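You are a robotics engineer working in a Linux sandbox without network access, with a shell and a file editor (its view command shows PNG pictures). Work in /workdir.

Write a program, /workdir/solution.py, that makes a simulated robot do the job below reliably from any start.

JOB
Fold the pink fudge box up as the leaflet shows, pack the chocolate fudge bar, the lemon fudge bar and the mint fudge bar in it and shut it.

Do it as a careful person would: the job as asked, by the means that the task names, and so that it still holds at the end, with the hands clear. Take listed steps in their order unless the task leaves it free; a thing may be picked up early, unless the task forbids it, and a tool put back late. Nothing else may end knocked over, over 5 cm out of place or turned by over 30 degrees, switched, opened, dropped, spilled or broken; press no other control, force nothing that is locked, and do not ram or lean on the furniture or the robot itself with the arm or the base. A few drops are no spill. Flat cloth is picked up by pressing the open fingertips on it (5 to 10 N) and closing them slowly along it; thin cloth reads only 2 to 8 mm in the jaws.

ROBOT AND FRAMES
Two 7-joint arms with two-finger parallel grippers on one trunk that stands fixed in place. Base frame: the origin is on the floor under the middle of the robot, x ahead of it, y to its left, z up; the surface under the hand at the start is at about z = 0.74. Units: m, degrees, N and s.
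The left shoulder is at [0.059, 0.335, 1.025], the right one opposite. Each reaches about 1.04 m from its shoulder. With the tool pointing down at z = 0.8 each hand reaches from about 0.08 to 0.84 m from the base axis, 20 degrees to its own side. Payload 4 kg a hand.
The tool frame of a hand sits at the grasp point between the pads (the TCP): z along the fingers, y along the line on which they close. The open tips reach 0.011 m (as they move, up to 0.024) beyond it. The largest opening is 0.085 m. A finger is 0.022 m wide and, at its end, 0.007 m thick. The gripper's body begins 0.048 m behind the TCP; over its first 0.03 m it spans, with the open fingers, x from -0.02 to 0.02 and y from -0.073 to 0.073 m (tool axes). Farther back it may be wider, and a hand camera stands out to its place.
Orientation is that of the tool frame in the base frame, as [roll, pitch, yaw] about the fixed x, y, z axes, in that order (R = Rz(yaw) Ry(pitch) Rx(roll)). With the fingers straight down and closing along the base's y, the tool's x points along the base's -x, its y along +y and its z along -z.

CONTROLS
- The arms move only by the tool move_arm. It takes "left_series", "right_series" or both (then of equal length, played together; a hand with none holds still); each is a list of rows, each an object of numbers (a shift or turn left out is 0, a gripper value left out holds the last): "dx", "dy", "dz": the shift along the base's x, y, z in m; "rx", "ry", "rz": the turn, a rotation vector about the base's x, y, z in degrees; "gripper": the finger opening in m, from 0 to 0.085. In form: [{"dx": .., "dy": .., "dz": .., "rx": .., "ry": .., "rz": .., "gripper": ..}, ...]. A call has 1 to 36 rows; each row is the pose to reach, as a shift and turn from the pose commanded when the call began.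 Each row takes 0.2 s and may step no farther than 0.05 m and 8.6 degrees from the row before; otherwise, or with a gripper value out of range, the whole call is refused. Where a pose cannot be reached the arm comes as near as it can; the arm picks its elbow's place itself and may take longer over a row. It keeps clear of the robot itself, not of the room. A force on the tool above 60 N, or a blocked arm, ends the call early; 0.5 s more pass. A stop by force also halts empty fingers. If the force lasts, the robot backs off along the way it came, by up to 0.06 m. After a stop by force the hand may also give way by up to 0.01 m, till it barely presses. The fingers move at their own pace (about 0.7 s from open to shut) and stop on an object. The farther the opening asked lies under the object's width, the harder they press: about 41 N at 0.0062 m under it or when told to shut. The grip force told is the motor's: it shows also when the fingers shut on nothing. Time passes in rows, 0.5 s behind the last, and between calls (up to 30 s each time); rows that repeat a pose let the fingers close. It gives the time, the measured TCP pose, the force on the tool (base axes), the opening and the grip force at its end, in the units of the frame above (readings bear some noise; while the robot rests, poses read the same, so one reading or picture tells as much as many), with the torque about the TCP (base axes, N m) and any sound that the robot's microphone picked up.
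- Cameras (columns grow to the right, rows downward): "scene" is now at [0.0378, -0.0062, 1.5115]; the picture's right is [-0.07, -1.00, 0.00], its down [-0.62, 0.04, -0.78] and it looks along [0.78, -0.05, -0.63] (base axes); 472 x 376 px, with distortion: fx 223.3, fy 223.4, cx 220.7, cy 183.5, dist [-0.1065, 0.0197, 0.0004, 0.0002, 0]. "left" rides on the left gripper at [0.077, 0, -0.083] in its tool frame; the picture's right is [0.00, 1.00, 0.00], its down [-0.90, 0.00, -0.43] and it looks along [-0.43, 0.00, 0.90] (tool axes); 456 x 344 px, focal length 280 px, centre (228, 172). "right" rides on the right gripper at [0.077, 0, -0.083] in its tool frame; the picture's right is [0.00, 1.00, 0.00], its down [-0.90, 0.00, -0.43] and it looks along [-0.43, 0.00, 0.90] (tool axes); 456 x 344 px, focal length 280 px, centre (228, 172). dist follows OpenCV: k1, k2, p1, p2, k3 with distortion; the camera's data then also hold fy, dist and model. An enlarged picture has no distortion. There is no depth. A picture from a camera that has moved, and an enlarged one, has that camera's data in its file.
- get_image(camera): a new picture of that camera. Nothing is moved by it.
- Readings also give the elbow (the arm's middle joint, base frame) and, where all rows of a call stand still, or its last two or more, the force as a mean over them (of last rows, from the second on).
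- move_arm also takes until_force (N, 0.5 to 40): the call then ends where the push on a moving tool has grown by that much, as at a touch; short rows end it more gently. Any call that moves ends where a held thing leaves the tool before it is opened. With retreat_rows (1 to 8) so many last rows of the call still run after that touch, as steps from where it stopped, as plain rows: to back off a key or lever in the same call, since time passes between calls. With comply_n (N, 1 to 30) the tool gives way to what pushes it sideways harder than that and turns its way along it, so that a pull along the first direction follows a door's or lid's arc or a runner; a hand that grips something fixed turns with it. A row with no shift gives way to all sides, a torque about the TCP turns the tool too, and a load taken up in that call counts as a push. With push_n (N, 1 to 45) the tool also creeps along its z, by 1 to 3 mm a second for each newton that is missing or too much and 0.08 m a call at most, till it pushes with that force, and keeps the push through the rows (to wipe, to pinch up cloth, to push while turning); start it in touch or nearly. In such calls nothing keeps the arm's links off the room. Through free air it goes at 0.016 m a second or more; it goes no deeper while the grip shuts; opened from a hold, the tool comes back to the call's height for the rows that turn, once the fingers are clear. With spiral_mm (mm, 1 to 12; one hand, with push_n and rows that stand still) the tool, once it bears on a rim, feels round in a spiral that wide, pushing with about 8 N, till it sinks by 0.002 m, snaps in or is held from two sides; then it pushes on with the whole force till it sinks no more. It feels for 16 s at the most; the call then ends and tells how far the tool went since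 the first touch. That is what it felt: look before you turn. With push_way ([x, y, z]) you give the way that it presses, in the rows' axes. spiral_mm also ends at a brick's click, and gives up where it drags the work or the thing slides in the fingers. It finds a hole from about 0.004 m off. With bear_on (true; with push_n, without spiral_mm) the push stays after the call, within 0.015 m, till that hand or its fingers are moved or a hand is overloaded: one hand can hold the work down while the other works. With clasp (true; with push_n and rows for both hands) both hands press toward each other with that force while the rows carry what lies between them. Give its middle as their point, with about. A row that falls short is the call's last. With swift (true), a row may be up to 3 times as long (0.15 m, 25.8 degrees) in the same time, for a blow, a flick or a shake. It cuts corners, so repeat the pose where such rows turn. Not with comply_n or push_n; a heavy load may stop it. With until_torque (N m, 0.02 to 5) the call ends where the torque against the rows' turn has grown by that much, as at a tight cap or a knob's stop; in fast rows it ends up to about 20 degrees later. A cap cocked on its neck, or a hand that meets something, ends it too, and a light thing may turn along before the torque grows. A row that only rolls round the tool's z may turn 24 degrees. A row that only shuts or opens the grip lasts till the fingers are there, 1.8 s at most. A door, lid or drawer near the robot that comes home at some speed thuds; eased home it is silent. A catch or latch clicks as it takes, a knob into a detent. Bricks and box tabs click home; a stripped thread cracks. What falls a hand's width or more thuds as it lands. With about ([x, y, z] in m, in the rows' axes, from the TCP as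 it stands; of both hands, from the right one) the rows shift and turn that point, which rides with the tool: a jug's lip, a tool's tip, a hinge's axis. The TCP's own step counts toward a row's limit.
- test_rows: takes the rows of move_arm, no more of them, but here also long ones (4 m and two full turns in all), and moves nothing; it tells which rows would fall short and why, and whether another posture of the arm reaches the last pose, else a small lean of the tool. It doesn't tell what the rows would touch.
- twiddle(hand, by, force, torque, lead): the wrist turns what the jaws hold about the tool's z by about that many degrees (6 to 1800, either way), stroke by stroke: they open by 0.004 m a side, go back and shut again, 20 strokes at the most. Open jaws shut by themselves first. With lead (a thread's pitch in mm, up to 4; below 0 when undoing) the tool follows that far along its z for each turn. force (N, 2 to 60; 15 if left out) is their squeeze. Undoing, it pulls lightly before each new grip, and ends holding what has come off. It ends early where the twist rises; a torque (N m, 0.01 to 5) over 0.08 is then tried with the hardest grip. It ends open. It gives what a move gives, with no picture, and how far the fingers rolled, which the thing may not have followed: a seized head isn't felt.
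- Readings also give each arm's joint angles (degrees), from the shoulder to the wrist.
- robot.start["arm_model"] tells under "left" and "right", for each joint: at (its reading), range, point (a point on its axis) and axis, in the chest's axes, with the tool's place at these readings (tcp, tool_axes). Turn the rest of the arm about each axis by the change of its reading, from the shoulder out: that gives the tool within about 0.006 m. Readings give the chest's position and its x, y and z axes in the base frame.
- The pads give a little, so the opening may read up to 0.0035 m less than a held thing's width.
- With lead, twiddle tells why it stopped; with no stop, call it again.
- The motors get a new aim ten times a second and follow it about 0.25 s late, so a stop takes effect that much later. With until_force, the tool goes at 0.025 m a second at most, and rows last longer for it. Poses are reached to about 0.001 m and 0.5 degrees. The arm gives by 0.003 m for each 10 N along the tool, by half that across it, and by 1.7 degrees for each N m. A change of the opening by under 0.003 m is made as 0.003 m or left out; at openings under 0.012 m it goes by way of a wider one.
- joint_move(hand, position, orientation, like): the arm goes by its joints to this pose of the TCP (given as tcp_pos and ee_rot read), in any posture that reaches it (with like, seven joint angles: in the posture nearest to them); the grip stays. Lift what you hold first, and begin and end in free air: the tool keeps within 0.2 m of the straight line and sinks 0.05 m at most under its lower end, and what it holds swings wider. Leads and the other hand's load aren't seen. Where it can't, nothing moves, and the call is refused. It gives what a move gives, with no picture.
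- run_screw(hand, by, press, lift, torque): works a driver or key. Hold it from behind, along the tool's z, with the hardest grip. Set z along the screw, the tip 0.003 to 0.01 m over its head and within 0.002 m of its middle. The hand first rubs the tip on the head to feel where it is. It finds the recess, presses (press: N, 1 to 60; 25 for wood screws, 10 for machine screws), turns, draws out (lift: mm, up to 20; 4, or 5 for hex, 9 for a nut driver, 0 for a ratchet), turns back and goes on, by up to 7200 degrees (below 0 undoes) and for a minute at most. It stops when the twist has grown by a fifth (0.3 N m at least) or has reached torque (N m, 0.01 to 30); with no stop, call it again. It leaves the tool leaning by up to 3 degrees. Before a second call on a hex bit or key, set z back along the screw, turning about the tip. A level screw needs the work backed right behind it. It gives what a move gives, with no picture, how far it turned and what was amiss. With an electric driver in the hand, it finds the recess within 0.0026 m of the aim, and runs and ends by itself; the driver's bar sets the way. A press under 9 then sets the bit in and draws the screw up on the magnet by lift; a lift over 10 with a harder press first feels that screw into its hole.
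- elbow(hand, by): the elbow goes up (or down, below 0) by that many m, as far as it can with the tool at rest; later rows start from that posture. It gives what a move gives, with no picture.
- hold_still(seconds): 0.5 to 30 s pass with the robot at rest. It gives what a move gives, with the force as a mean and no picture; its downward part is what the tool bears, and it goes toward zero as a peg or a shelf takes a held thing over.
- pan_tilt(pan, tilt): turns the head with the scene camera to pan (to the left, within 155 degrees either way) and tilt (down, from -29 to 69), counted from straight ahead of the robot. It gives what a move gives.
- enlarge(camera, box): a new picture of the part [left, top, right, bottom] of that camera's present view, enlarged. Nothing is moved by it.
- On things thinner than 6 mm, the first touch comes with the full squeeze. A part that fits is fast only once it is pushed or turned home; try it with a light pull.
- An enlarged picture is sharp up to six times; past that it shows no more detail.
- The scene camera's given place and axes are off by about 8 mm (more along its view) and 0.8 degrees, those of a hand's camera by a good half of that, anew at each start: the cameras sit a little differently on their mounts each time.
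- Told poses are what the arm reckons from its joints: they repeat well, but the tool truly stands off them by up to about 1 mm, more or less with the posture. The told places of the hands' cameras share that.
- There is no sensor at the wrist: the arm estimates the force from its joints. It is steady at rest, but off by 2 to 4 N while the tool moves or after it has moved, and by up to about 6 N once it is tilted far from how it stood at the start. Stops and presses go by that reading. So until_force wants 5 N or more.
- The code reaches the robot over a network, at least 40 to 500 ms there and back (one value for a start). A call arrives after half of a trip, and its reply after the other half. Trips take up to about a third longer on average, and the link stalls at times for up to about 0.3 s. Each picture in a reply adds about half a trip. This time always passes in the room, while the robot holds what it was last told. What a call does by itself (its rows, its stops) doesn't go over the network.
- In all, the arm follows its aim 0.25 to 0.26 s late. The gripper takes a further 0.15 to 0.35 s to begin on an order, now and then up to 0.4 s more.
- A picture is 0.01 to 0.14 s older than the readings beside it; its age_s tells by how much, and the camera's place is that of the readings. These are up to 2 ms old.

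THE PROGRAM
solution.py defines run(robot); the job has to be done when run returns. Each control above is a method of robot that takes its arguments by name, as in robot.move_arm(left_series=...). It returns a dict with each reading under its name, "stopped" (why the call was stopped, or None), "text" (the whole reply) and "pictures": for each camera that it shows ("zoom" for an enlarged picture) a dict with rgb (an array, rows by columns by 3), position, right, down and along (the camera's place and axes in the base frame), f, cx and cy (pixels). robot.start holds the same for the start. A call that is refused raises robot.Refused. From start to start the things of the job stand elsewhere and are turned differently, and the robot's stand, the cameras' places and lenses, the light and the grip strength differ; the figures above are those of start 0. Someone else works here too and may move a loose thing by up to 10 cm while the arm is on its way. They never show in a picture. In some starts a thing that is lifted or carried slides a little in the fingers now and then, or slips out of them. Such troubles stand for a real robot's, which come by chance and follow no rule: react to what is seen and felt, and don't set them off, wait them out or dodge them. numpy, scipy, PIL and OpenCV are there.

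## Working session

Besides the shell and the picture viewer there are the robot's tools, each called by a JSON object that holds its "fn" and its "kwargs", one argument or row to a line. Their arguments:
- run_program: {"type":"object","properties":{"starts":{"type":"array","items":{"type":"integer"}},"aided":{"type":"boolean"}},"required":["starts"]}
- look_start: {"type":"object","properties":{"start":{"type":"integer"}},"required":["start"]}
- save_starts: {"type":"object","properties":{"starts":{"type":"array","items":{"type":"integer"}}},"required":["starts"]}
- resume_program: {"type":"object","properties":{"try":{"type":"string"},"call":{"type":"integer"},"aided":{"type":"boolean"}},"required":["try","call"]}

Start 0 reads:
time_s: 0.0
left_tcp_pos: [0.4993, 0.2135, 1.0296]
left_ee_rot: [180.0, 0.0, 179.9]
left_force: [0.0, 0.0, 0.0]
left_ft_torque: [0.0, 0.0, 0.0]
left_grip_width: 0.0851
left_grip_force: 0.1
left_joint angles: [-8.4, 24.9, -35.4, 82.6, 14.5, 77.0, 152.4]
left_elbow: [0.2309, 0.3621, 1.408]
right_tcp_pos: [0.5164, -0.1698, 0.9947]
right_ee_rot: [-180.0, 0.1, 180.0]
right_force: [0.0, 0.0, 0.0]
right_ft_torque: [0.0, 0.0, 0.0]
right_grip_width: 0.0851
right_grip_force: 0.2
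right_joint angles: [-7.6, 33.1, -45.6, 81.1, 23.8, 75.6, 140.9]
right_elbow: [0.2829, -0.367, 1.38]
chest position: [0.0, -0.0001, 1.0248]
chest axes: [[1.0, 0.0004, 0.0], [-0.0004, 1.0, 0.0], [0.0, 0.0, 1.0]]
head pan, tilt: [-3.8, 38.7]
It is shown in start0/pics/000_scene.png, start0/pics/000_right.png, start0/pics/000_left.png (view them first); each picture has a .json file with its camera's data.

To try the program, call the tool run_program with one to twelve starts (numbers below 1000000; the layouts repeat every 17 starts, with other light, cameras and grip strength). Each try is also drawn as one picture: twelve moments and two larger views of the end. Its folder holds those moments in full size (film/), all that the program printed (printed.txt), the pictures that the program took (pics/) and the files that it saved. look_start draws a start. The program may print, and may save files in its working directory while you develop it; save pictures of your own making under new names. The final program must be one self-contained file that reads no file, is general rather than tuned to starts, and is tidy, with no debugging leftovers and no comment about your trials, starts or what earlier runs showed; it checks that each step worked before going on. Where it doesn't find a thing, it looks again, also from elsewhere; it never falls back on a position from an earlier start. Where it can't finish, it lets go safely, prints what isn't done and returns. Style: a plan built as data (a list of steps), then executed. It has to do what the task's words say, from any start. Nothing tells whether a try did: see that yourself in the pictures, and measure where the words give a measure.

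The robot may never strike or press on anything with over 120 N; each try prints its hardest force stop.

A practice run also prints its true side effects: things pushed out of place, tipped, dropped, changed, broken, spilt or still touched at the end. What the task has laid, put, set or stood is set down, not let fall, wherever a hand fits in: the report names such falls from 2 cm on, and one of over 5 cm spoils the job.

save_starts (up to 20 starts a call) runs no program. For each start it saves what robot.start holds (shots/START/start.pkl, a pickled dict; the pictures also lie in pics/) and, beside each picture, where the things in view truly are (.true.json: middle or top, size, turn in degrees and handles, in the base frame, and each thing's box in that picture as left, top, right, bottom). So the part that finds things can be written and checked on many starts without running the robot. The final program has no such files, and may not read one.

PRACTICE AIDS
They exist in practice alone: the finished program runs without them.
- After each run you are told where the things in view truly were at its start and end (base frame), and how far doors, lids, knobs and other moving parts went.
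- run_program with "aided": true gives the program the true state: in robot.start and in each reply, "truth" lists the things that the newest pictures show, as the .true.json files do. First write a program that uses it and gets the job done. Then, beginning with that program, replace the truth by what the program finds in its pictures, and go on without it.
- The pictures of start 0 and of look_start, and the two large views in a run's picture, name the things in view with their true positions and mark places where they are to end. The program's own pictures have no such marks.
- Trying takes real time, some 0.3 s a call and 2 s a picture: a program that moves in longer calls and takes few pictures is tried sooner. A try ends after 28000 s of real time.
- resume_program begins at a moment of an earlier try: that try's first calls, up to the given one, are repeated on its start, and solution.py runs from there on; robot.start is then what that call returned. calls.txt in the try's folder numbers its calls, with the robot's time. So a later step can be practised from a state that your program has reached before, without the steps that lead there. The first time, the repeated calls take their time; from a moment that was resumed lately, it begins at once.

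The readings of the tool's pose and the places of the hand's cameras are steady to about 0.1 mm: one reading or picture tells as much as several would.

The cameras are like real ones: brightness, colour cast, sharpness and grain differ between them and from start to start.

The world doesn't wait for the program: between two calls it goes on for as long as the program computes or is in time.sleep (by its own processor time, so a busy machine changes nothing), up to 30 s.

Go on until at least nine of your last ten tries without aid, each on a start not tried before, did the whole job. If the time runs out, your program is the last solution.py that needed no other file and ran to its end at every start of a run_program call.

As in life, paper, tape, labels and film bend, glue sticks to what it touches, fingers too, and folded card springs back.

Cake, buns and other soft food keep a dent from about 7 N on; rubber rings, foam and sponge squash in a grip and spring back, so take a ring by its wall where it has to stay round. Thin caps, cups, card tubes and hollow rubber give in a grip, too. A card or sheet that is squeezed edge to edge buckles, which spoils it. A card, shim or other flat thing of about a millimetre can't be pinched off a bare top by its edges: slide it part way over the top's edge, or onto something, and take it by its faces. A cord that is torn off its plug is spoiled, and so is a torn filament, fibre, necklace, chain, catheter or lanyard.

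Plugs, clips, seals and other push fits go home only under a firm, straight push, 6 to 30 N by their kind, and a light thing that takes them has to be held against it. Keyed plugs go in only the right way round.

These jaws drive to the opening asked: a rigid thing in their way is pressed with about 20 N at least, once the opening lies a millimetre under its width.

```bash
cd /workdir; ls -laR . | head -60; cat start0/pics/*.json; nproc; free -g; python3 -c "import cv2, scipy, numpy; print(cv2.__version__, scipy.__version__, numpy.__version__)"
```

```text
.:
total 16
drwxr-xr-x  4 agent agent 4096 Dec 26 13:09 .
drwxr-xr-x 22 root  root  4096 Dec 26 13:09 ..
drwxr-xr-x  2 agent agent 4096 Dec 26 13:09 pics
drwxr-xr-x  3 agent agent 4096 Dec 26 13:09 start0

./pics:
total 8
drwxr-xr-x 2 agent agent 4096 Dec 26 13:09 .
drwxr-xr-x 4 agent agent 4096 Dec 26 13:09 ..

./start0:
total 12
drwxr-xr-x 3 agent agent 4096 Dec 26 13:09 .
drwxr-xr-x 4 agent agent 4096 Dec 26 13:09 ..
drwxr-xr-x 2 agent agent 4096 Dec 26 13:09 pics

./start0/pics:
total 748
drwxr-xr-x 2 agent agent   4096 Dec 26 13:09 .
drwxr-xr-x 3 agent agent   4096 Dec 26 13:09 ..
-rw-r--r-- 1 agent agent    197 Jan  1  1970 000_left.json
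-rw-r--r-- 1 agent agent 209468 Jan  1  1970 000_left.png
-rw-r--r-- 1 agent agent    193 Jan  1  1970 000_right.json
-rw-r--r-- 1 agent agent 231107 Jan  1  1970 000_right.png
-rw-r--r-- 1 agent agent    278 Jan  1  1970 000_scene.json
-rw-r--r-- 1 agent agent 298798 Jan  1  1970 000_scene.png
{"position": [0.4228, 0.2138, 1.1135], "right": [0.0007, 1.0, -0.0011], "down": [0.9023, -0.0001, 0.4311], "along": [0.4311, -0.0012, -0.9023], "f": 279.8, "cx": 228.0, "cy": 172.0, "age_s": 0.093}{"position": [0.4401, -0.1698, 1.0778], "right": [-0.0007, 1.0, -0.0003], "down": [0.902, 0.0006, 0.4319], "along": [0.4319, -0.0, -0.902], "f": 279.8, "cx": 228.0, "cy": 172.0, "age_s": 0.083}{"position": [0.0378, -0.0062, 1.5115], "right": [-0.0659, -0.9978, 0.0], "down": [-0.6241, 0.0412, -0.7803], "along": [0.7786, -0.0514, -0.6254], "f": 223.3, "cx": 220.7, "cy": 183.5, "fy": 223.4, "dist": [-0.1065, 0.0197, 0.0004, 0.0002, 0], "model": "radial", "age_s": 0.072}2
               total        used        free      shared  buff/cache   available
Mem:               3           0           3           0           0           3
Swap:              0           0           0
4.12.0 1.16.1 2.3.5
```

View /workdir/start0/pics/000_scene.png

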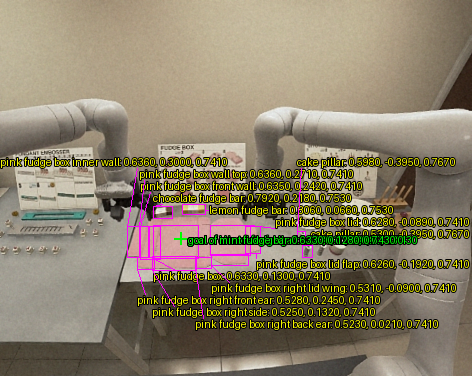

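View /workdir/start0/pics/000_right.png

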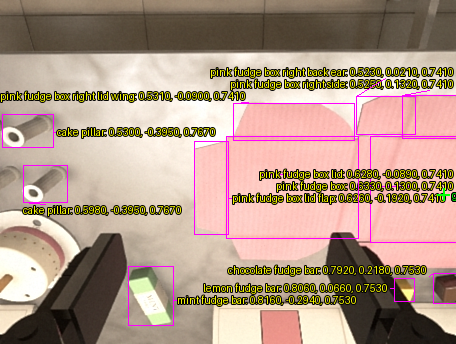

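View /workdir/start0/pics/000_left.png

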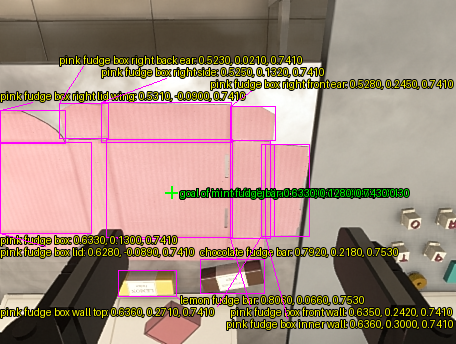

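{"fn": "save_starts", "kwargs": {
  "starts": [0,1,2,3,4,5,6,7,8,9,10,11,12,13,14,15,16]
}}

```text
shots/0: start.pkl, pics/000_scene.true.json, pics/000_right.true.json, pics/000_left.true.json
shots/1: start.pkl, pics/000_scene.true.json, pics/000_right.true.json, pics/000_left.true.json
shots/2: start.pkl, pics/000_scene.true.json, pics/000_right.true.json, pics/000_left.true.json
shots/3: start.pkl, pics/000_scene.true.json, pics/000_right.true.json, pics/000_left.true.json
shots/4: start.pkl, pics/000_scene.true.json, pics/000_right.true.json, pics/000_left.true.json
shots/5: start.pkl, pics/000_scene.true.json, pics/000_right.true.json, pics/000_left.true.json
shots/6: start.pkl, pics/000_scene.true.json, pics/000_right.true.json, pics/000_left.true.json
shots/7: start.pkl, pics/000_scene.true.json, pics/000_right.true.json, pics/000_left.true.json
shots/8: start.pkl, pics/000_scene.true.json, pics/000_right.true.json, pics/000_left.true.json
shots/9: start.pkl, pics/000_scene.true.json, pics/000_right.true.json, pics/000_left.true.json
shots/10: start.pkl, pics/000_scene.true.json, pics/000_right.true.json, pics/000_left.true.json
shots/11: start.pkl, pics/000_scene.true.json, pics/000_right.true.json, pics/000_left.true.json
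shots/12: start.pkl, pics/000_scene.true.json, pics/000_right.true.json, pics/000_left.true.json
shots/13: start.pkl, pics/000_scene.true.json, pics/000_right.true.json, pics/000_left.true.json
shots/14: start.pkl, pics/000_scene.true.json, pics/000_right.true.json, pics/000_left.true.json
shots/15: start.pkl, pics/000_scene.true.json, pics/000_right.true.json, pics/000_left.true.json
shots/16: start.pkl, pics/000_scene.true.json, pics/000_right.true.json, pics/000_left.true.json
```

```bash
cd /workdir; ls -R shots/0; python3 -c "
import json
for c in ['scene','left']:
    d=json.load(open(f'shots/0/pics/000_{c}.true.json'))
    print(type(d))
    for t in (d if isinstance(d,list) else d.items()): print(t)
"
python3 -c "
import pickle
d=pickle.load(open('shots/0/start.pkl','rb'))
for k,v in d.items():
    if k=='pictures':
        for c,p in v.items(): print(c,{a:(b if a!='rgb' else b.shape) for a,b in p.items()})
    else: print(k,repr(v))
"
```

```text
shots/0:
pics
start.pkl

shots/0/pics:
000_left.json
000_left.png
000_left.true.json
000_right.json
000_right.png
000_right.true.json
000_scene.json
000_scene.png
000_scene.true.json
<class 'dict'>
('time_s', 0.0)
('things', [{'name': 'pink fudge box', 'centre': [0.633, 0.13, 0.741], 'size': [0.163, 0.173, 0.003], 'yaw': 179.0, 'tilt': 0, 'foot_top_z': [0.74, 0.743], 'box': [153, 225, 198, 258]}, {'name': 'chocolate fudge bar', 'centre': [0.792, 0.218, 0.753], 'size': [0.105, 0.034, 0.026], 'yaw': -78.0, 'tilt': 0, 'foot_top_z': [0.74, 0.766], 'box': [153, 206, 172, 218]}, {'name': 'pink fudge box inside', 'top': [0.633, 0.128, 0.743], 'size': [0.136, 0.136], 'yaw': 179.0}, {'name': 'lemon fudge bar', 'centre': [0.806, 0.066, 0.753], 'size': [0.105, 0.034, 0.026], 'yaw': -89.0, 'tilt': 0, 'foot_top_z': [0.74, 0.766],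 'box': [182, 204, 205, 214]}, {'name': 'mint fudge bar', 'centre': [0.816, -0.294, 0.753], 'size': [0.105, 0.034, 0.026], 'yaw': 15.0, 'tilt': 0, 'foot_top_z': [0.74, 0.766]}, {'name': 'pink fudge box right lid wing', 'centre': [0.531, -0.09, 0.741], 'handles': [[0.515, -0.102, 0.741]], 'moves': 'turns', 'axis': [0.02, 1.0, 0.0], 'pivot': [0.551, -0.088, 0.741], 'now': 0.0, 'shut_open': [90.0, 0.0], 'box': [211, 254, 248, 265]}, {'name': 'pink fudge box lid flap', 'centre': [0.626, -0.192, 0.741], 'handles': [[0.625, -0.206, 0.741]], 'moves': 'turns', 'axis': [-1.0, 0.02, 0.0], 'pivot': [0.626, -0.171, 0.741], 'now': 0.0, 'shut_open': [90.0, 0.0], 'box': [245, 226, 260, 253]}, {'name': 'pink fudge box lid', 'centre': [0.628, -0.089, 0.741], 'moves': 'turns', 'axis': [-1.0, 0.02, 0.0], 'pivot': [0.63, -0.008, 0.741], 'now': 0.0, 'shut_open': [90.0, 0.0], 'box': [210, 225, 250, 255]}, {'name': 'pink fudge box right front ear', 'centre': [0.528, 0.245, 0.741], 'handles': [[0.533, 0.267, 0.741]], 'moves': 'turns', 'axis': [1.0, -0.02, 0.0], 'pivot': [0.527, 0.216, 0.741], 'now': -0.0, 'shut_open': [90.0, 0.0], 'box': [137, 257, 154, 269]}, {'name': 'pink fudge box right side', 'centre': [0.525, 0.132, 0.741], 'moves': 'turns', 'axis': [0.02, 1.0, 0.0], 'pivot': [0.551, 0.132, 0.741], 'now': -0.0, 'shut_open': [90.0, 0.0], 'box': [152, 256, 196, 270]}, {'name': 'pink fudge box right back ear', 'centre': [0.523, 0.021, 0.741], 'handles': [[0.527, -0.001, 0.741]], 'moves': 'turns', 'axis': [-1.0, 0.02, 0.0], 'pivot': [0.523, 0.049, 0.741], 'now': 0.0, 'shut_open': [90.0, 0.0], 'box': [195, 257, 211, 268]}, {'name': 'pink fudge box front wall', 'centre': [0.635, 0.242, 0.741], 'moves': 'turns', 'axis': [1.0, -0.02, 0.0], 'pivot': [0.634, 0.217, 0.741], 'now': -0.0, 'shut_open':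 [90.0, 0.0], 'box': [140, 226, 160, 259]}, {'name': 'cake pillar', 'centre': [0.53, -0.395, 0.767], 'size': [0.022, 0.022, 0.055], 'yaw': -90.0, 'tilt': 0, 'foot_top_z': [0.74, 0.795], 'box': [302, 245, 312, 257]}, {'name': 'pink fudge box wall top', 'centre': [0.636, 0.271, 0.741], 'moves': 'turns', 'axis': [1.0, -0.02, 0.0], 'pivot': [0.636, 0.268, 0.741], 'now': -0.0, 'shut_open': [90.0, 0.0], 'box': [139, 226, 149, 257]}, {'name': 'cake pillar', 'centre': [0.598, -0.395, 0.767], 'size': [0.022, 0.022, 0.055], 'yaw': -90.0, 'tilt': 0, 'foot_top_z': [0.74, 0.795], 'box': [297, 231, 305, 243]}, {'name': 'pink fudge box inner wall', 'centre': [0.636, 0.3, 0.741], 'handles': [[0.637, 0.317, 0.741]], 'moves': 'turns', 'axis': [1.0, -0.02, 0.0], 'pivot': [0.636, 0.274, 0.741], 'now': -0.0, 'shut_open': [90.0, 0.0], 'box': [127, 226, 148, 257]}])
<class 'dict'>
('time_s', 0.0)
('things', [{'name': 'pink fudge box', 'centre': [0.633, 0.13, 0.741], 'size': [0.163, 0.173, 0.003], 'yaw': 179.0, 'tilt': 0, 'foot_top_z': [0.74, 0.743], 'box': [106, 139, 232, 237]}, {'name': 'chocolate fudge bar', 'centre': [0.792, 0.218, 0.753], 'size': [0.105, 0.034, 0.026], 'yaw': -78.0, 'tilt': 0, 'foot_top_z': [0.74, 0.766], 'box': [200, 259, 264, 293]}, {'name': 'pink fudge box inside', 'top': [0.633, 0.128, 0.743], 'size': [0.136, 0.136], 'yaw': 179.0}, {'name': 'lemon fudge bar', 'centre': [0.806, 0.066, 0.753], 'size': [0.105, 0.034, 0.026], 'yaw': -89.0, 'tilt': 0, 'foot_top_z': [0.74, 0.766], 'box': [118, 270, 176, 296]}, {'name': 'mint fudge bar', 'centre': [0.816, -0.294, 0.753], 'size': [0.105, 0.034, 0.026], 'yaw': 15.0, 'tilt': 0, 'foot_top_z': [0.74, 0.766]}, {'name': 'pink fudge box right lid wing', 'centre': [0.531, -0.09, 0.741], 'handles': [[0.515, -0.102, 0.741]], 'moves': 'turns',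 'axis': [0.02, 1.0, 0.0], 'pivot': [0.551, -0.088, 0.741], 'now': 0.0, 'shut_open': [90.0, 0.0], 'box': [0, 110, 65, 143]}, {'name': 'pink fudge box lid flap', 'centre': [0.626, -0.192, 0.741], 'handles': [[0.625, -0.206, 0.741]], 'moves': 'turns', 'axis': [-1.0, 0.02, 0.0], 'pivot': [0.626, -0.171, 0.741], 'now': 0.0, 'shut_open': [90.0, 0.0]}, {'name': 'pink fudge box lid', 'centre': [0.628, -0.089, 0.741], 'moves': 'turns', 'axis': [-1.0, 0.02, 0.0], 'pivot': [0.63, -0.008, 0.741], 'now': 0.0, 'shut_open': [90.0, 0.0], 'box': [0, 142, 91, 233]}, {'name': 'pink fudge box right front ear', 'centre': [0.528, 0.245, 0.741], 'handles': [[0.533, 0.267, 0.741]], 'moves': 'turns', 'axis': [1.0, -0.02, 0.0], 'pivot': [0.527, 0.216, 0.741], 'now': -0.0, 'shut_open': [90.0, 0.0], 'box': [230, 106, 275, 140]}, {'name': 'pink fudge box right side', 'centre': [0.525, 0.132, 0.741], 'moves': 'turns', 'axis': [0.02, 1.0, 0.0], 'pivot': [0.551, 0.132, 0.741], 'now': -0.0, 'shut_open': [90.0, 0.0], 'box': [101, 102, 231, 142]}, {'name': 'pink fudge box right back ear', 'centre': [0.523, 0.021, 0.741], 'handles': [[0.527, -0.001, 0.741]], 'moves': 'turns', 'axis': [-1.0, 0.02, 0.0], 'pivot': [0.523, 0.049, 0.741], 'now': 0.0, 'shut_open': [90.0, 0.0], 'box': [59, 103, 108, 138]}, {'name': 'pink fudge box front wall', 'centre': [0.635, 0.242, 0.741], 'moves': 'turns', 'axis': [1.0, -0.02, 0.0], 'pivot': [0.634, 0.217, 0.741], 'now': -0.0, 'shut_open': [90.0, 0.0], 'box': [230, 140, 270, 238]}, {'name': 'cake pillar', 'centre': [0.53, -0.395, 0.767], 'size': [0.022, 0.022, 0.055], 'yaw': -90.0, 'tilt': 0, 'foot_top_z': [0.74, 0.795]}, {'name': 'pink fudge box wall top', 'centre': [0.636, 0.271, 0.741], 'moves': 'turns', 'axis': [1.0, -0.02, 0.0], 'pivot': [0.636, 0.268, 0.741], 'now': -0.0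, 'shut_open': [90.0, 0.0], 'box': [261, 144, 274, 236]}, {'name': 'cake pillar', 'centre': [0.598, -0.395, 0.767], 'size': [0.022, 0.022, 0.055], 'yaw': -90.0, 'tilt': 0, 'foot_top_z': [0.74, 0.795]}, {'name': 'pink fudge box inner wall', 'centre': [0.636, 0.3, 0.741], 'handles': [[0.637, 0.317, 0.741]], 'moves': 'turns', 'axis': [1.0, -0.02, 0.0], 'pivot': [0.636, 0.274, 0.741], 'now': -0.0, 'shut_open': [90.0, 0.0], 'box': [265, 144, 309, 236]}])
stopped None
text 'time_s: 0.0\nleft_tcp_pos: [0.4993, 0.2135, 1.0296]\nleft_ee_rot: [180.0, 0.0, 179.9]\nleft_force: [0.0, 0.0, 0.0]\nleft_ft_torque: [0.0, 0.0, 0.0]\nleft_grip_width: 0.0851\nleft_grip_force: 0.1\nleft_joint angles: [-8.4, 24.9, -35.4, 82.6, 14.5, 77.0, 152.4]\nleft_elbow: [0.2309, 0.3621, 1.408]\nright_tcp_pos: [0.5164, -0.1698, 0.9947]\nright_ee_rot: [-180.0, 0.1, 180.0]\nright_force: [0.0, 0.0, 0.0]\nright_ft_torque: [0.0, 0.0, 0.0]\nright_grip_width: 0.0851\nright_grip_force: 0.2\nright_joint angles: [-7.6, 33.1, -45.6, 81.1, 23.8, 75.6, 140.9]\nright_elbow: [0.2829, -0.367, 1.38]\nchest position: [0.0, -0.0001, 1.0248]\nchest axes: [[1.0, 0.0004, 0.0], [-0.0004, 1.0, 0.0], [0.0, 0.0, 1.0]]\nhead pan, tilt: [-3.8, 38.7]'
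time_s 0.0
left_tcp_pos [0.4993, 0.2135, 1.0296]
left_ee_rot [180.0, 0.0, 179.9]
left_force [0.0, 0.0, 0.0]
left_ft_torque [0.0, 0.0, 0.0]
left_grip_width 0.0851
left_grip_force 0.1
left_joint angles [-8.4, 24.9, -35.4, 82.6, 14.5, 77.0, 152.4]
left_elbow [0.2309, 0.3621, 1.408]
right_tcp_pos [0.5164, -0.1698, 0.9947]
right_ee_rot [-180.0, 0.1, 180.0]
right_force [0.0, 0.0, 0.0]
right_ft_torque [0.0, 0.0, 0.0]
right_grip_width 0.0851
right_grip_force 0.2
right_joint angles [-7.6, 33.1, -45.6, 81.1, 23.8, 75.6, 140.9]
right_elbow [0.2829, -0.367, 1.38]
chest position [0.0, -0.0001, 1.0248]
chest axes [[1.0, 0.0004, 0.0], [-0.0004, 1.0, 0.0], [0.0, 0.0, 1.0]]
head pan, tilt [-3.8, 38.7]
scene {'position': array([ 0.0378, -0.0062,  1.5115]), 'right': array([-0.0659, -0.9978,  0.    ]), 'down': array([-0.6241,  0.0412, -0.7803]), 'along': array([ 0.7786, -0.0514, -0.6254]), 'f': 223.3, 'cx': 220.7, 'cy': 183.5, 'fy': 223.4, 'dist': array([-0.1065,  0.0197,  0.0004,  0.0002,  0.    ]), 'model': 'radial', 'age_s': 0.072, 'rgb': (376, 472, 3)}
right {'position': array([ 0.4401, -0.1698,  1.0778]), 'right': array([-7.e-04,  1.e+00, -3.e-04]), 'down': array([9.020e-01, 6.000e-04, 4.319e-01]), 'along': array([ 0.4319, -0.    , -0.902 ]), 'f': 279.8, 'cx': 228.0, 'cy': 172.0, 'age_s': 0.083, 'rgb': (344, 456, 3)}
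left {'position': array([0.4228, 0.2138, 1.1135]), 'right': array([ 7.0e-04,  1.0e+00, -1.1e-03]), 'down': array([ 9.023e-01, -1.000e-04,  4.311e-01]), 'along': array([ 0.4311, -0.0012, -0.9023]), 'f': 279.8, 'cx': 228.0, 'cy': 172.0, 'age_s': 0.093, 'rgb': (344, 456, 3)}
arm_model {'left': {'at': [-8.35, 24.89, -35.36, 82.63, 14.46, 77.05, 152.36], 'range': [[-175.0, 175.0], [-126.0, 126.0], [-175.0, 175.0], [2.0, 145.0], [-175.0, 175.0], [-117.0, 117.0], [-175.0, 175.0]], 'point': [[0.06, 0.33, -0.1284], [0.0592, 0.3353, 0.0], [0.1459, 0.3545, 0.1908], [0.231, 0.3617, 0.3832], [0.4082, 0.2616, 0.3381], [0.4995, 0.2134, 0.3143], [0.4994, 0.2132, 0.1469]], 'axis': [[0.0, 0.0, -1.0], [-0.1452, 0.9894, 0.0], [0.4165, 0.0611, 0.9071], [0.4009, 0.8831, -0.2436], [0.8626, -0.4535, -0.2241], [0.4653, 0.8852, -0.0002], [-0.0001, -0.0002, -1.0]], 'slides': [False, False, False, False, False, False, False], 'tcp': [0.4994, 0.2132, 0.0048], 'tool_axes': [[-1.0, 0.0015, 0.0001], [0.0015, 1.0, -0.0002], [-0.0001, -0.0002, -1.0]]}, 'right': {'at': [-7.65, 33.12, -45.58, 81.08, 23.76, 75.57, 140.89], 'range': [[-175.0, 175.0], [-126.0, 126.0], [-175.0, 175.0], [2.0, 145.0], [-175.0, 175.0], [-117.0, 117.0], [-175.0, 175.0]], 'point': [[0.06, -0.33, -0.1284], [0.0593, -0.3353, 0.0], [0.1724, -0.3569, 0.1762], [0.2831, -0.3673, 0.3549], [0.4366, -0.235, 0.3057], [0.5161, -0.1702, 0.2794], [0.5162, -0.1699, 0.112]], 'axis': [[0.0, 0.0, 1.0], [0.1331, 0.9911, 0.0], [-0.5415, 0.0727, -0.8375], [-0.4997, 0.7733, 0.3902], [-0.7518, -0.611, 0.248], [-0.6307, 0.776, -0.0001], [-0.001, -0.0007, 1.0]], 'slides': [False, False, False, False, False, False, False], 'tcp': [0.5163, -0.1698, -0.0301], 'tool_axes': [[-1.0, 0.0001, -0.001], [0.0001, 1.0, 0.0007], [0.001, 0.0007, -1.0]]}}
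```

```bash
cd /workdir; mkdir -p v; python3 -c "
import cv2, numpy as np
ims=[cv2.imread(f'shots/{s}/pics/000_scene.png') for s in range(17)]
print([i.shape for i in ims])
for k in range(2):
  rows=[]
  for r in range(3):
    row=[]
    for c in range(3):
        i=k*9+r*3+c
        im=cv2.resize(ims[i],(472,376)) if i<17 else np.zeros((376,472,3),np.uint8)
        cv2.putText(im,str(i),(5,20),0,0.7,(0,0,255),2)
        row.append(im)
    rows.append(np.hstack(row))
  cv2.imwrite(f'v/all{k}.png',np.vstack(rows))
"
python3 -c "
import json
for s in range(17):
    T={}
    for c in ['scene','left','right']:
        d=json.load(open(f'shots/{s}/pics/000_{c}.true.json'))
        for t in d['things']: T[t['name']+(str(t['centre']) if 'fudge' not in t['name'] else '')]=t
    print('---',s)
    for n,t in T.items():
        if 'moves' in t and 'fudge' in n: continue
        print('  ',n,t.get('centre',t.get('top')),t.get('size'),t.get('yaw'))
"
```

```text
[(376, 472, 3), (376, 472, 3), (376, 472, 3), (376, 472, 3), (376, 472, 3), (376, 472, 3), (376, 472, 3), (376, 472, 3), (376, 472, 3), (376, 472, 3), (376, 472, 3), (376, 472, 3), (376, 472, 3), (376, 472, 3), (376, 472, 3), (376, 472, 3), (376, 472, 3)]
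--- 0
   pink fudge box [0.633, 0.13, 0.741] [0.163, 0.173, 0.003] 179.0
   chocolate fudge bar [0.792, 0.218, 0.753] [0.105, 0.034, 0.026] -78.0
   pink fudge box inside [0.633, 0.128, 0.743] [0.136, 0.136] 179.0
   lemon fudge bar [0.806, 0.066, 0.753] [0.105, 0.034, 0.026] -89.0
   mint fudge bar [0.816, -0.294, 0.753] [0.105, 0.034, 0.026] 15.0
   cake pillar[0.53, -0.395, 0.767] [0.53, -0.395, 0.767] [0.022, 0.022, 0.055] -90.0
   cake pillar[0.598, -0.395, 0.767] [0.598, -0.395, 0.767] [0.022, 0.022, 0.055] -90.0
--- 1
   pink fudge box [0.518, 0.077, 0.741] [0.163, 0.173, 0.003] 168.0
   chocolate fudge bar [0.742, 0.264, 0.753] [0.105, 0.034, 0.026] -86.0
   pink fudge box inside [0.518, 0.075, 0.743] [0.136, 0.136] 168.0
   lemon fudge bar [0.748, 0.076, 0.753] [0.105, 0.034, 0.026] -96.0
   mint fudge bar [0.74, -0.176, 0.753] [0.105, 0.034, 0.026] 96.0
   cake pillar[0.548, -0.345, 0.767] [0.548, -0.345, 0.767] [0.022, 0.022, 0.055] -90.0
   cake pillar[0.48, -0.345, 0.767] [0.48, -0.345, 0.767] [0.022, 0.022, 0.055] -90.0
--- 2
   pink fudge box [0.589, -0.007, 0.741] [0.163, 0.173, 0.003] 155.0
   chocolate fudge bar [0.796, 0.187, 0.753] [0.105, 0.034, 0.026] -78.0
   pink fudge box inside [0.588, -0.008, 0.743] [0.136, 0.136] 155.0
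   lemon fudge bar [0.813, -0.008, 0.753] [0.105, 0.034, 0.026] -88.0
   mint fudge bar [0.794, -0.137, 0.753] [0.105, 0.034, 0.026] -72.0
--- 3
   pink fudge box [0.539, 0.253, 0.741] [0.163, 0.173, 0.003] -179.0
   chocolate fudge bar [0.695, 0.277, 0.753] [0.105, 0.034, 0.026] -85.0
   pink fudge box inside [0.539, 0.252, 0.743] [0.136, 0.136] -179.0
   lemon fudge bar [0.696, 0.121, 0.753] [0.105, 0.034, 0.026] -95.0
   mint fudge bar [0.695, -0.029, 0.753] [0.105, 0.034, 0.026] -90.0
--- 4
   pink fudge box [0.607, 0.24, 0.741] [0.163, 0.173, 0.003] 165.0
   chocolate fudge bar [0.816, 0.257, 0.753] [0.105, 0.034, 0.026] -87.0
   pink fudge box inside [0.606, 0.239, 0.743] [0.136, 0.136] 165.0
   lemon fudge bar [0.809, 0.105, 0.753] [0.105, 0.034, 0.026] -101.0
   mint fudge bar [0.799, -0.139, 0.753] [0.105, 0.034, 0.026] 103.0
   cake pillar[0.53, -0.295, 0.767] [0.53, -0.295, 0.767] [0.022, 0.022, 0.055] -90.0
   cake pillar[0.598, -0.295, 0.767] [0.598, -0.295, 0.767] [0.022, 0.022, 0.055] -90.0
   cake pillar[0.53, -0.357, 0.767] [0.53, -0.357, 0.767] [0.022, 0.022, 0.055] -90.0
   cake pillar[0.598, -0.357, 0.767] [0.598, -0.357, 0.767] [0.022, 0.022, 0.055] -90.0
--- 5
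   pink fudge box [0.541, 0.046, 0.741] [0.163, 0.173, 0.003] -162.0
   chocolate fudge bar [0.755, 0.137, 0.753] [0.105, 0.034, 0.026] -97.0
   pink fudge box inside [0.541, 0.044, 0.743] [0.136, 0.136] -162.0
   lemon fudge bar [0.778, -0.237, 0.753] [0.105, 0.034, 0.026] -156.0
   mint fudge bar [0.74, -0.098, 0.753] [0.105, 0.034, 0.026] -76.0
   cake pillar[0.548, -0.345, 0.767] [0.548, -0.345, 0.767] [0.022, 0.022, 0.055] -90.0
   cake pillar[0.48, -0.345, 0.767] [0.48, -0.345, 0.767] [0.022, 0.022, 0.055] -90.0
--- 6
   pink fudge box [0.537, 0.161, 0.741] [0.163, 0.173, 0.003] 3.0
   chocolate fudge bar [0.744, 0.293, 0.753] [0.105, 0.034, 0.026] -84.0
   pink fudge box inside [0.536, 0.163, 0.743] [0.136, 0.136] 3.0
   lemon fudge bar [0.767, 0.141, 0.753] [0.105, 0.034, 0.026] -90.0
   mint fudge bar [0.665, -0.16, 0.753] [0.105, 0.034, 0.026] -151.0
   cake pillar[0.48, -0.295, 0.767] [0.48, -0.295, 0.767] [0.022, 0.022, 0.055] -90.0
--- 7
   pink fudge box [0.537, 0.165, 0.741] [0.163, 0.173, 0.003] 21.0
   chocolate fudge bar [0.73, 0.133, 0.753] [0.105, 0.034, 0.026] 130.0
   pink fudge box inside [0.536, 0.166, 0.743] [0.136, 0.136] 21.0
   lemon fudge bar [0.725, -0.094, 0.753] [0.105, 0.034, 0.026] 83.0
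   mint fudge bar [0.598, -0.132, 0.753] [0.105, 0.034, 0.026] 103.0
   cake pillar[0.48, -0.345, 0.767] [0.48, -0.345, 0.767] [0.022, 0.022, 0.055] -90.0
   cake pillar[0.548, -0.345, 0.767] [0.548, -0.345, 0.767] [0.022, 0.022, 0.055] -90.0
   cake pillar[0.48, -0.407, 0.767] [0.48, -0.407, 0.767] [0.022, 0.022, 0.055] -90.0
   cake pillar[0.548, -0.407, 0.767] [0.548, -0.407, 0.767] [0.022, 0.022, 0.055] -90.0
--- 8
   pink fudge box [0.602, 0.224, 0.741] [0.163, 0.173, 0.003] 175.0
   chocolate fudge bar [0.761, 0.224, 0.753] [0.105, 0.034, 0.026] -91.0
   pink fudge box inside [0.602, 0.222, 0.743] [0.136, 0.136] 175.0
   lemon fudge bar [0.747, 0.078, 0.753] [0.105, 0.034, 0.026] -102.0
   mint fudge bar [0.743, -0.072, 0.753] [0.105, 0.034, 0.026] -100.0
--- 9
   pink fudge box [0.545, 0.142, 0.741] [0.163, 0.173, 0.003] 168.0
   chocolate fudge bar [0.751, 0.282, 0.753] [0.105, 0.034, 0.026] -85.0
   pink fudge box inside [0.545, 0.14, 0.743] [0.136, 0.136] 168.0
   lemon fudge bar [0.757, 0.074, 0.753] [0.105, 0.034, 0.026] -94.0
   mint fudge bar [0.728, -0.073, 0.753] [0.105, 0.034, 0.026] -89.0
   cake pillar[0.548, -0.295, 0.767] [0.548, -0.295, 0.767] [0.022, 0.022, 0.055] -90.0
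   cake pillar[0.48, -0.295, 0.767] [0.48, -0.295, 0.767] [0.022, 0.022, 0.055] -90.0
   cake pillar[0.548, -0.357, 0.767] [0.548, -0.357, 0.767] [0.022, 0.022, 0.055] -90.0
   cake pillar[0.48, -0.357, 0.767] [0.48, -0.357, 0.767] [0.022, 0.022, 0.055] -90.0
--- 10
   pink fudge box [0.554, 0.184, 0.741] [0.163, 0.173, 0.003] 24.0
   chocolate fudge bar [0.79, 0.249, 0.753] [0.105, 0.034, 0.026] -21.0
   pink fudge box inside [0.554, 0.185, 0.743] [0.136, 0.136] 24.0
   lemon fudge bar [0.645, -0.085, 0.753] [0.105, 0.034, 0.026] -169.0
   mint fudge bar [0.667, -0.229, 0.753] [0.105, 0.034, 0.026] -148.0
   cake pillar[0.48, -0.395, 0.767] [0.48, -0.395, 0.767] [0.022, 0.022, 0.055] -90.0
   cake pillar[0.548, -0.395, 0.767] [0.548, -0.395, 0.767] [0.022, 0.022, 0.055] -90.0
   cake pillar[0.48, -0.457, 0.767] [0.48, -0.457, 0.767] [0.022, 0.022, 0.055] -90.0
   cake pillar[0.548, -0.457, 0.767] [0.548, -0.457, 0.767] [0.022, 0.022, 0.055] -90.0
--- 11
   pink fudge box [0.56, 0.008, 0.741] [0.163, 0.173, 0.003] 161.0
   chocolate fudge bar [0.752, 0.204, 0.753] [0.105, 0.034, 0.026] -86.0
   pink fudge box inside [0.559, 0.006, 0.743] [0.136, 0.136] 161.0
   lemon fudge bar [0.755, 0.061, 0.753] [0.105, 0.034, 0.026] -91.0
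   mint fudge bar [0.757, -0.232, 0.753] [0.105, 0.034, 0.026] -73.0
   cake pillar[0.48, -0.345, 0.767] [0.48, -0.345, 0.767] [0.022, 0.022, 0.055] -90.0
   cake pillar[0.548, -0.345, 0.767] [0.548, -0.345, 0.767] [0.022, 0.022, 0.055] -90.0
--- 12
   pink fudge box [0.606, 0.15, 0.741] [0.163, 0.173, 0.003] 156.0
   chocolate fudge bar [0.808, 0.321, 0.753] [0.105, 0.034, 0.026] -80.0
   pink fudge box inside [0.605, 0.149, 0.743] [0.136, 0.136] 156.0
   lemon fudge bar [0.795, 0.148, 0.753] [0.105, 0.034, 0.026] -98.0
   mint fudge bar [0.81, -0.059, 0.753] [0.105, 0.034, 0.026] -94.0
   cake pillar[0.53, -0.245, 0.767] [0.53, -0.245, 0.767] [0.022, 0.022, 0.055] -90.0
   cake pillar[0.598, -0.245, 0.767] [0.598, -0.245, 0.767] [0.022, 0.022, 0.055] -90.0
   cake pillar[0.53, -0.307, 0.767] [0.53, -0.307, 0.767] [0.022, 0.022, 0.055] -90.0
   cake pillar[0.598, -0.307, 0.767] [0.598, -0.307, 0.767] [0.022, 0.022, 0.055] -90.0
--- 13
   pink fudge box [0.631, 0.049, 0.741] [0.163, 0.173, 0.003] -177.0
   chocolate fudge bar [0.851, 0.257, 0.753] [0.105, 0.034, 0.026] -70.0
   pink fudge box inside [0.631, 0.047, 0.743] [0.136, 0.136] -177.0
   lemon fudge bar [0.852, 0.029, 0.753] [0.105, 0.034, 0.026] 103.0
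   mint fudge bar [0.85, -0.125, 0.753] [0.105, 0.034, 0.026] -90.0
   cake pillar[0.58, -0.395, 0.767] [0.58, -0.395, 0.767] [0.022, 0.022, 0.055] -90.0
   cake pillar[0.648, -0.395, 0.767] [0.648, -0.395, 0.767] [0.022, 0.022, 0.055] -90.0
--- 14
   pink fudge box [0.611, 0.097, 0.741] [0.163, 0.173, 0.003] 148.0
   chocolate fudge bar [0.802, 0.295, 0.753] [0.105, 0.034, 0.026] -88.0
   pink fudge box inside [0.611, 0.096, 0.743] [0.136, 0.136] 148.0
   lemon fudge bar [0.81, 0.09, 0.753] [0.105, 0.034, 0.026] -90.0
   mint fudge bar [0.801, -0.032, 0.753] [0.105, 0.034, 0.026] -89.0
   cake pillar[0.53, -0.295, 0.767] [0.53, -0.295, 0.767] [0.022, 0.022, 0.055] -90.0
   cake pillar[0.598, -0.295, 0.767] [0.598, -0.295, 0.767] [0.022, 0.022, 0.055] -90.0
--- 15
   pink fudge box [0.592, 0.148, 0.741] [0.163, 0.173, 0.003] -179.0
   chocolate fudge bar [0.743, 0.193, 0.753] [0.105, 0.034, 0.026] -85.0
   pink fudge box inside [0.592, 0.146, 0.743] [0.136, 0.136] -179.0
   lemon fudge bar [0.759, 0.045, 0.753] [0.105, 0.034, 0.026] -90.0
   mint fudge bar [0.729, -0.229, 0.753] [0.105, 0.034, 0.026] -108.0
   cake pillar[0.548, -0.345, 0.767] [0.548, -0.345, 0.767] [0.022, 0.022, 0.055] -90.0
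   cake pillar[0.48, -0.345, 0.767] [0.48, -0.345, 0.767] [0.022, 0.022, 0.055] -90.0
--- 16
   pink fudge box [0.571, -0.003, 0.741] [0.163, 0.173, 0.003] 173.0
   chocolate fudge bar [0.808, 0.163, 0.753] [0.105, 0.034, 0.026] -80.0
   pink fudge box inside [0.571, -0.005, 0.743] [0.136, 0.136] 173.0
   lemon fudge bar [0.806, 0.007, 0.753] [0.105, 0.034, 0.026] -93.0
   mint fudge bar [0.805, -0.129, 0.753] [0.105, 0.034, 0.026] -101.0
   letter o tile[0.678, 0.493, 0.753] [0.678, 0.493, 0.753] [0.018, 0.027, 0.026] -81.0
   letter t tile[0.743, 0.493, 0.753] [0.743, 0.493, 0.753] [0.018, 0.027, 0.026] -81.0
```

View /workdir/v/all0.png

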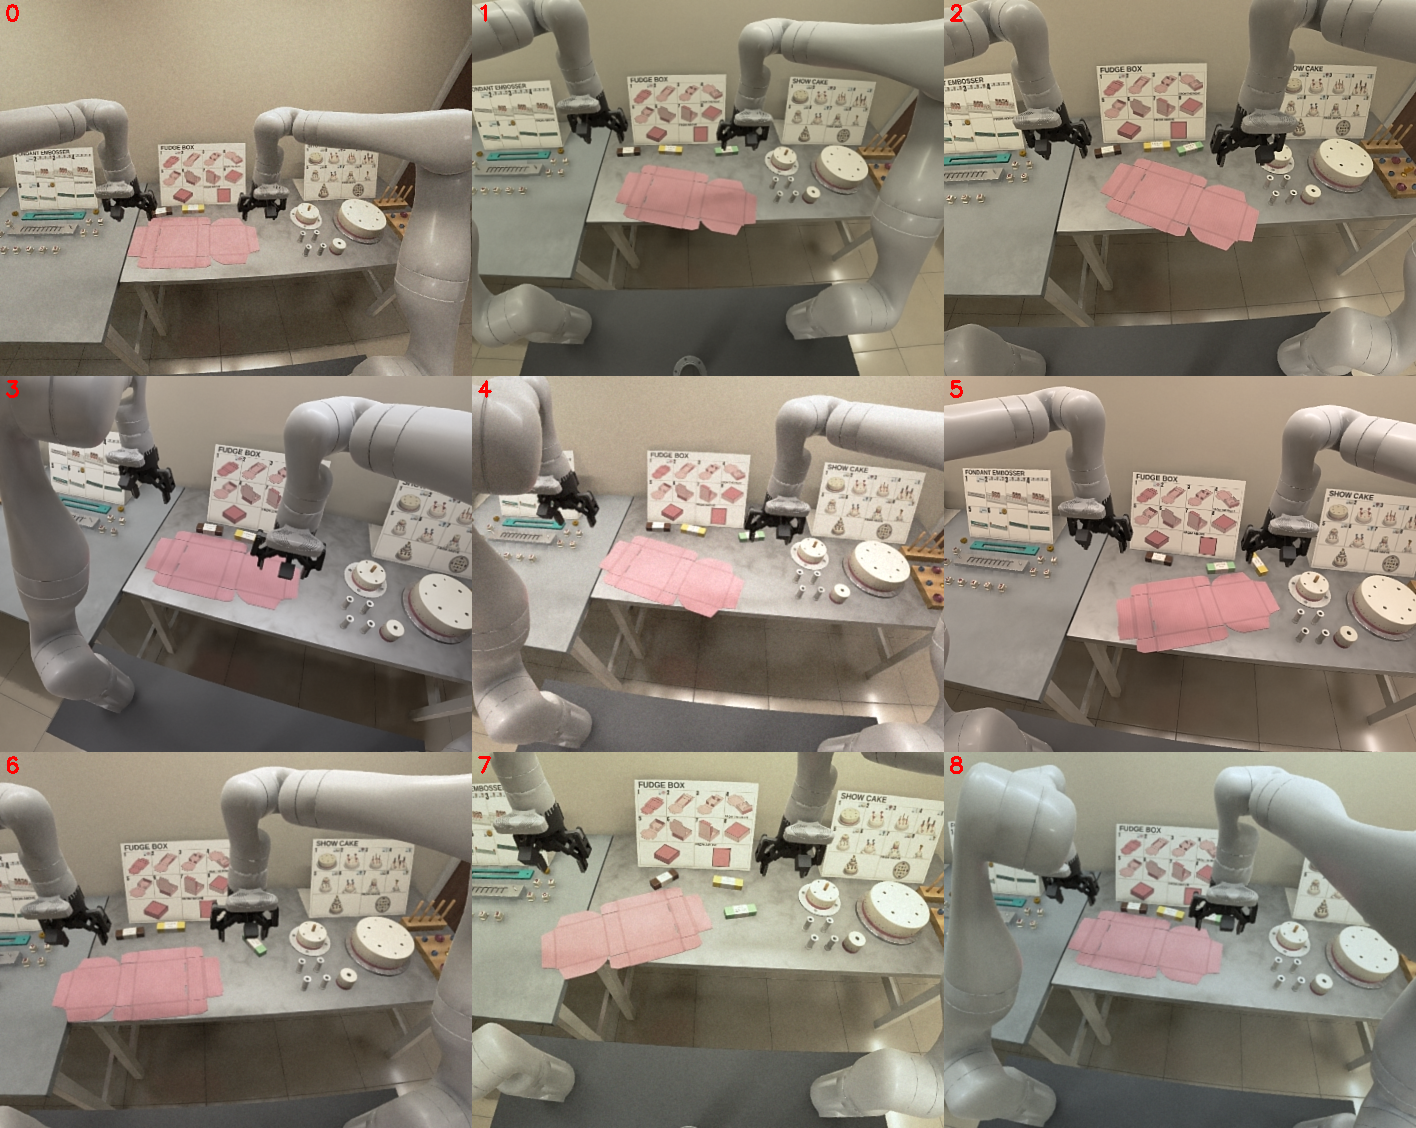

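View /workdir/v/all1.png

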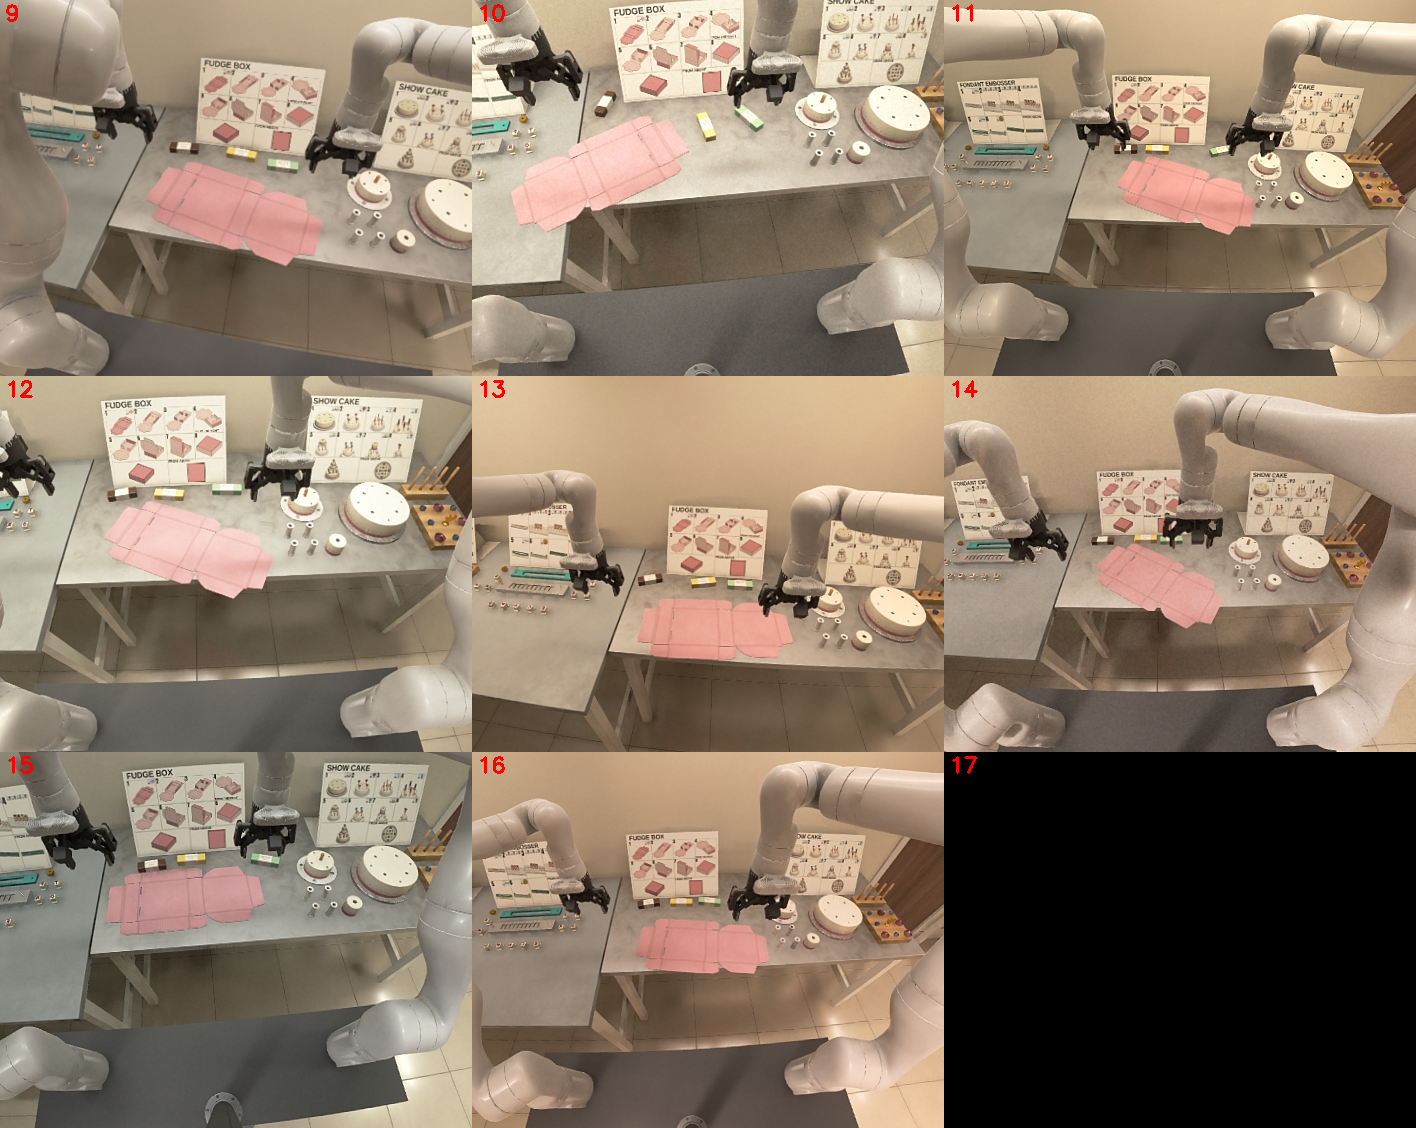

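```bash
cd /workdir; cat > solution.py <<'EOF'
import numpy as np, cv2
def save(n,p):
    cv2.imwrite(n+'.png',p['rgb'][:,:,::-1])
def run(robot):
    print([a for a in dir(robot) if not a.startswith('_')])
    for t in robot.start['truth']: print(t)
    r=robot.enlarge(camera='scene',box=[135,0,265,105]); print(r['text']); print(r['pictures'].keys(), r['pictures']['zoom']['rgb'].shape)
    save('leaf',r['pictures']['zoom'])
    r=robot.enlarge(camera='scene',box=[135,0,205,52]); save('leaf1',r['pictures']['zoom'])
    r=robot.enlarge(camera='scene',box=[195,0,265,52]); save('leaf2',r['pictures']['zoom'])
    r=robot.enlarge(camera='scene',box=[135,38,205,100]); save('leaf3',r['pictures']['zoom'])
    r=robot.enlarge(camera='scene',box=[195,38,265,100]); save('leaf4',r['pictures']['zoom'])
    r=robot.enlarge(camera='scene',box=[30,100,230,240]); save('blank',r['pictures']['zoom'])
    r=robot.move_arm(left_series=[{'dz':0.01}]); print(r['text']); print(r.keys()); print(r['pictures'].keys())
EOF
```

```text
(no output)
```

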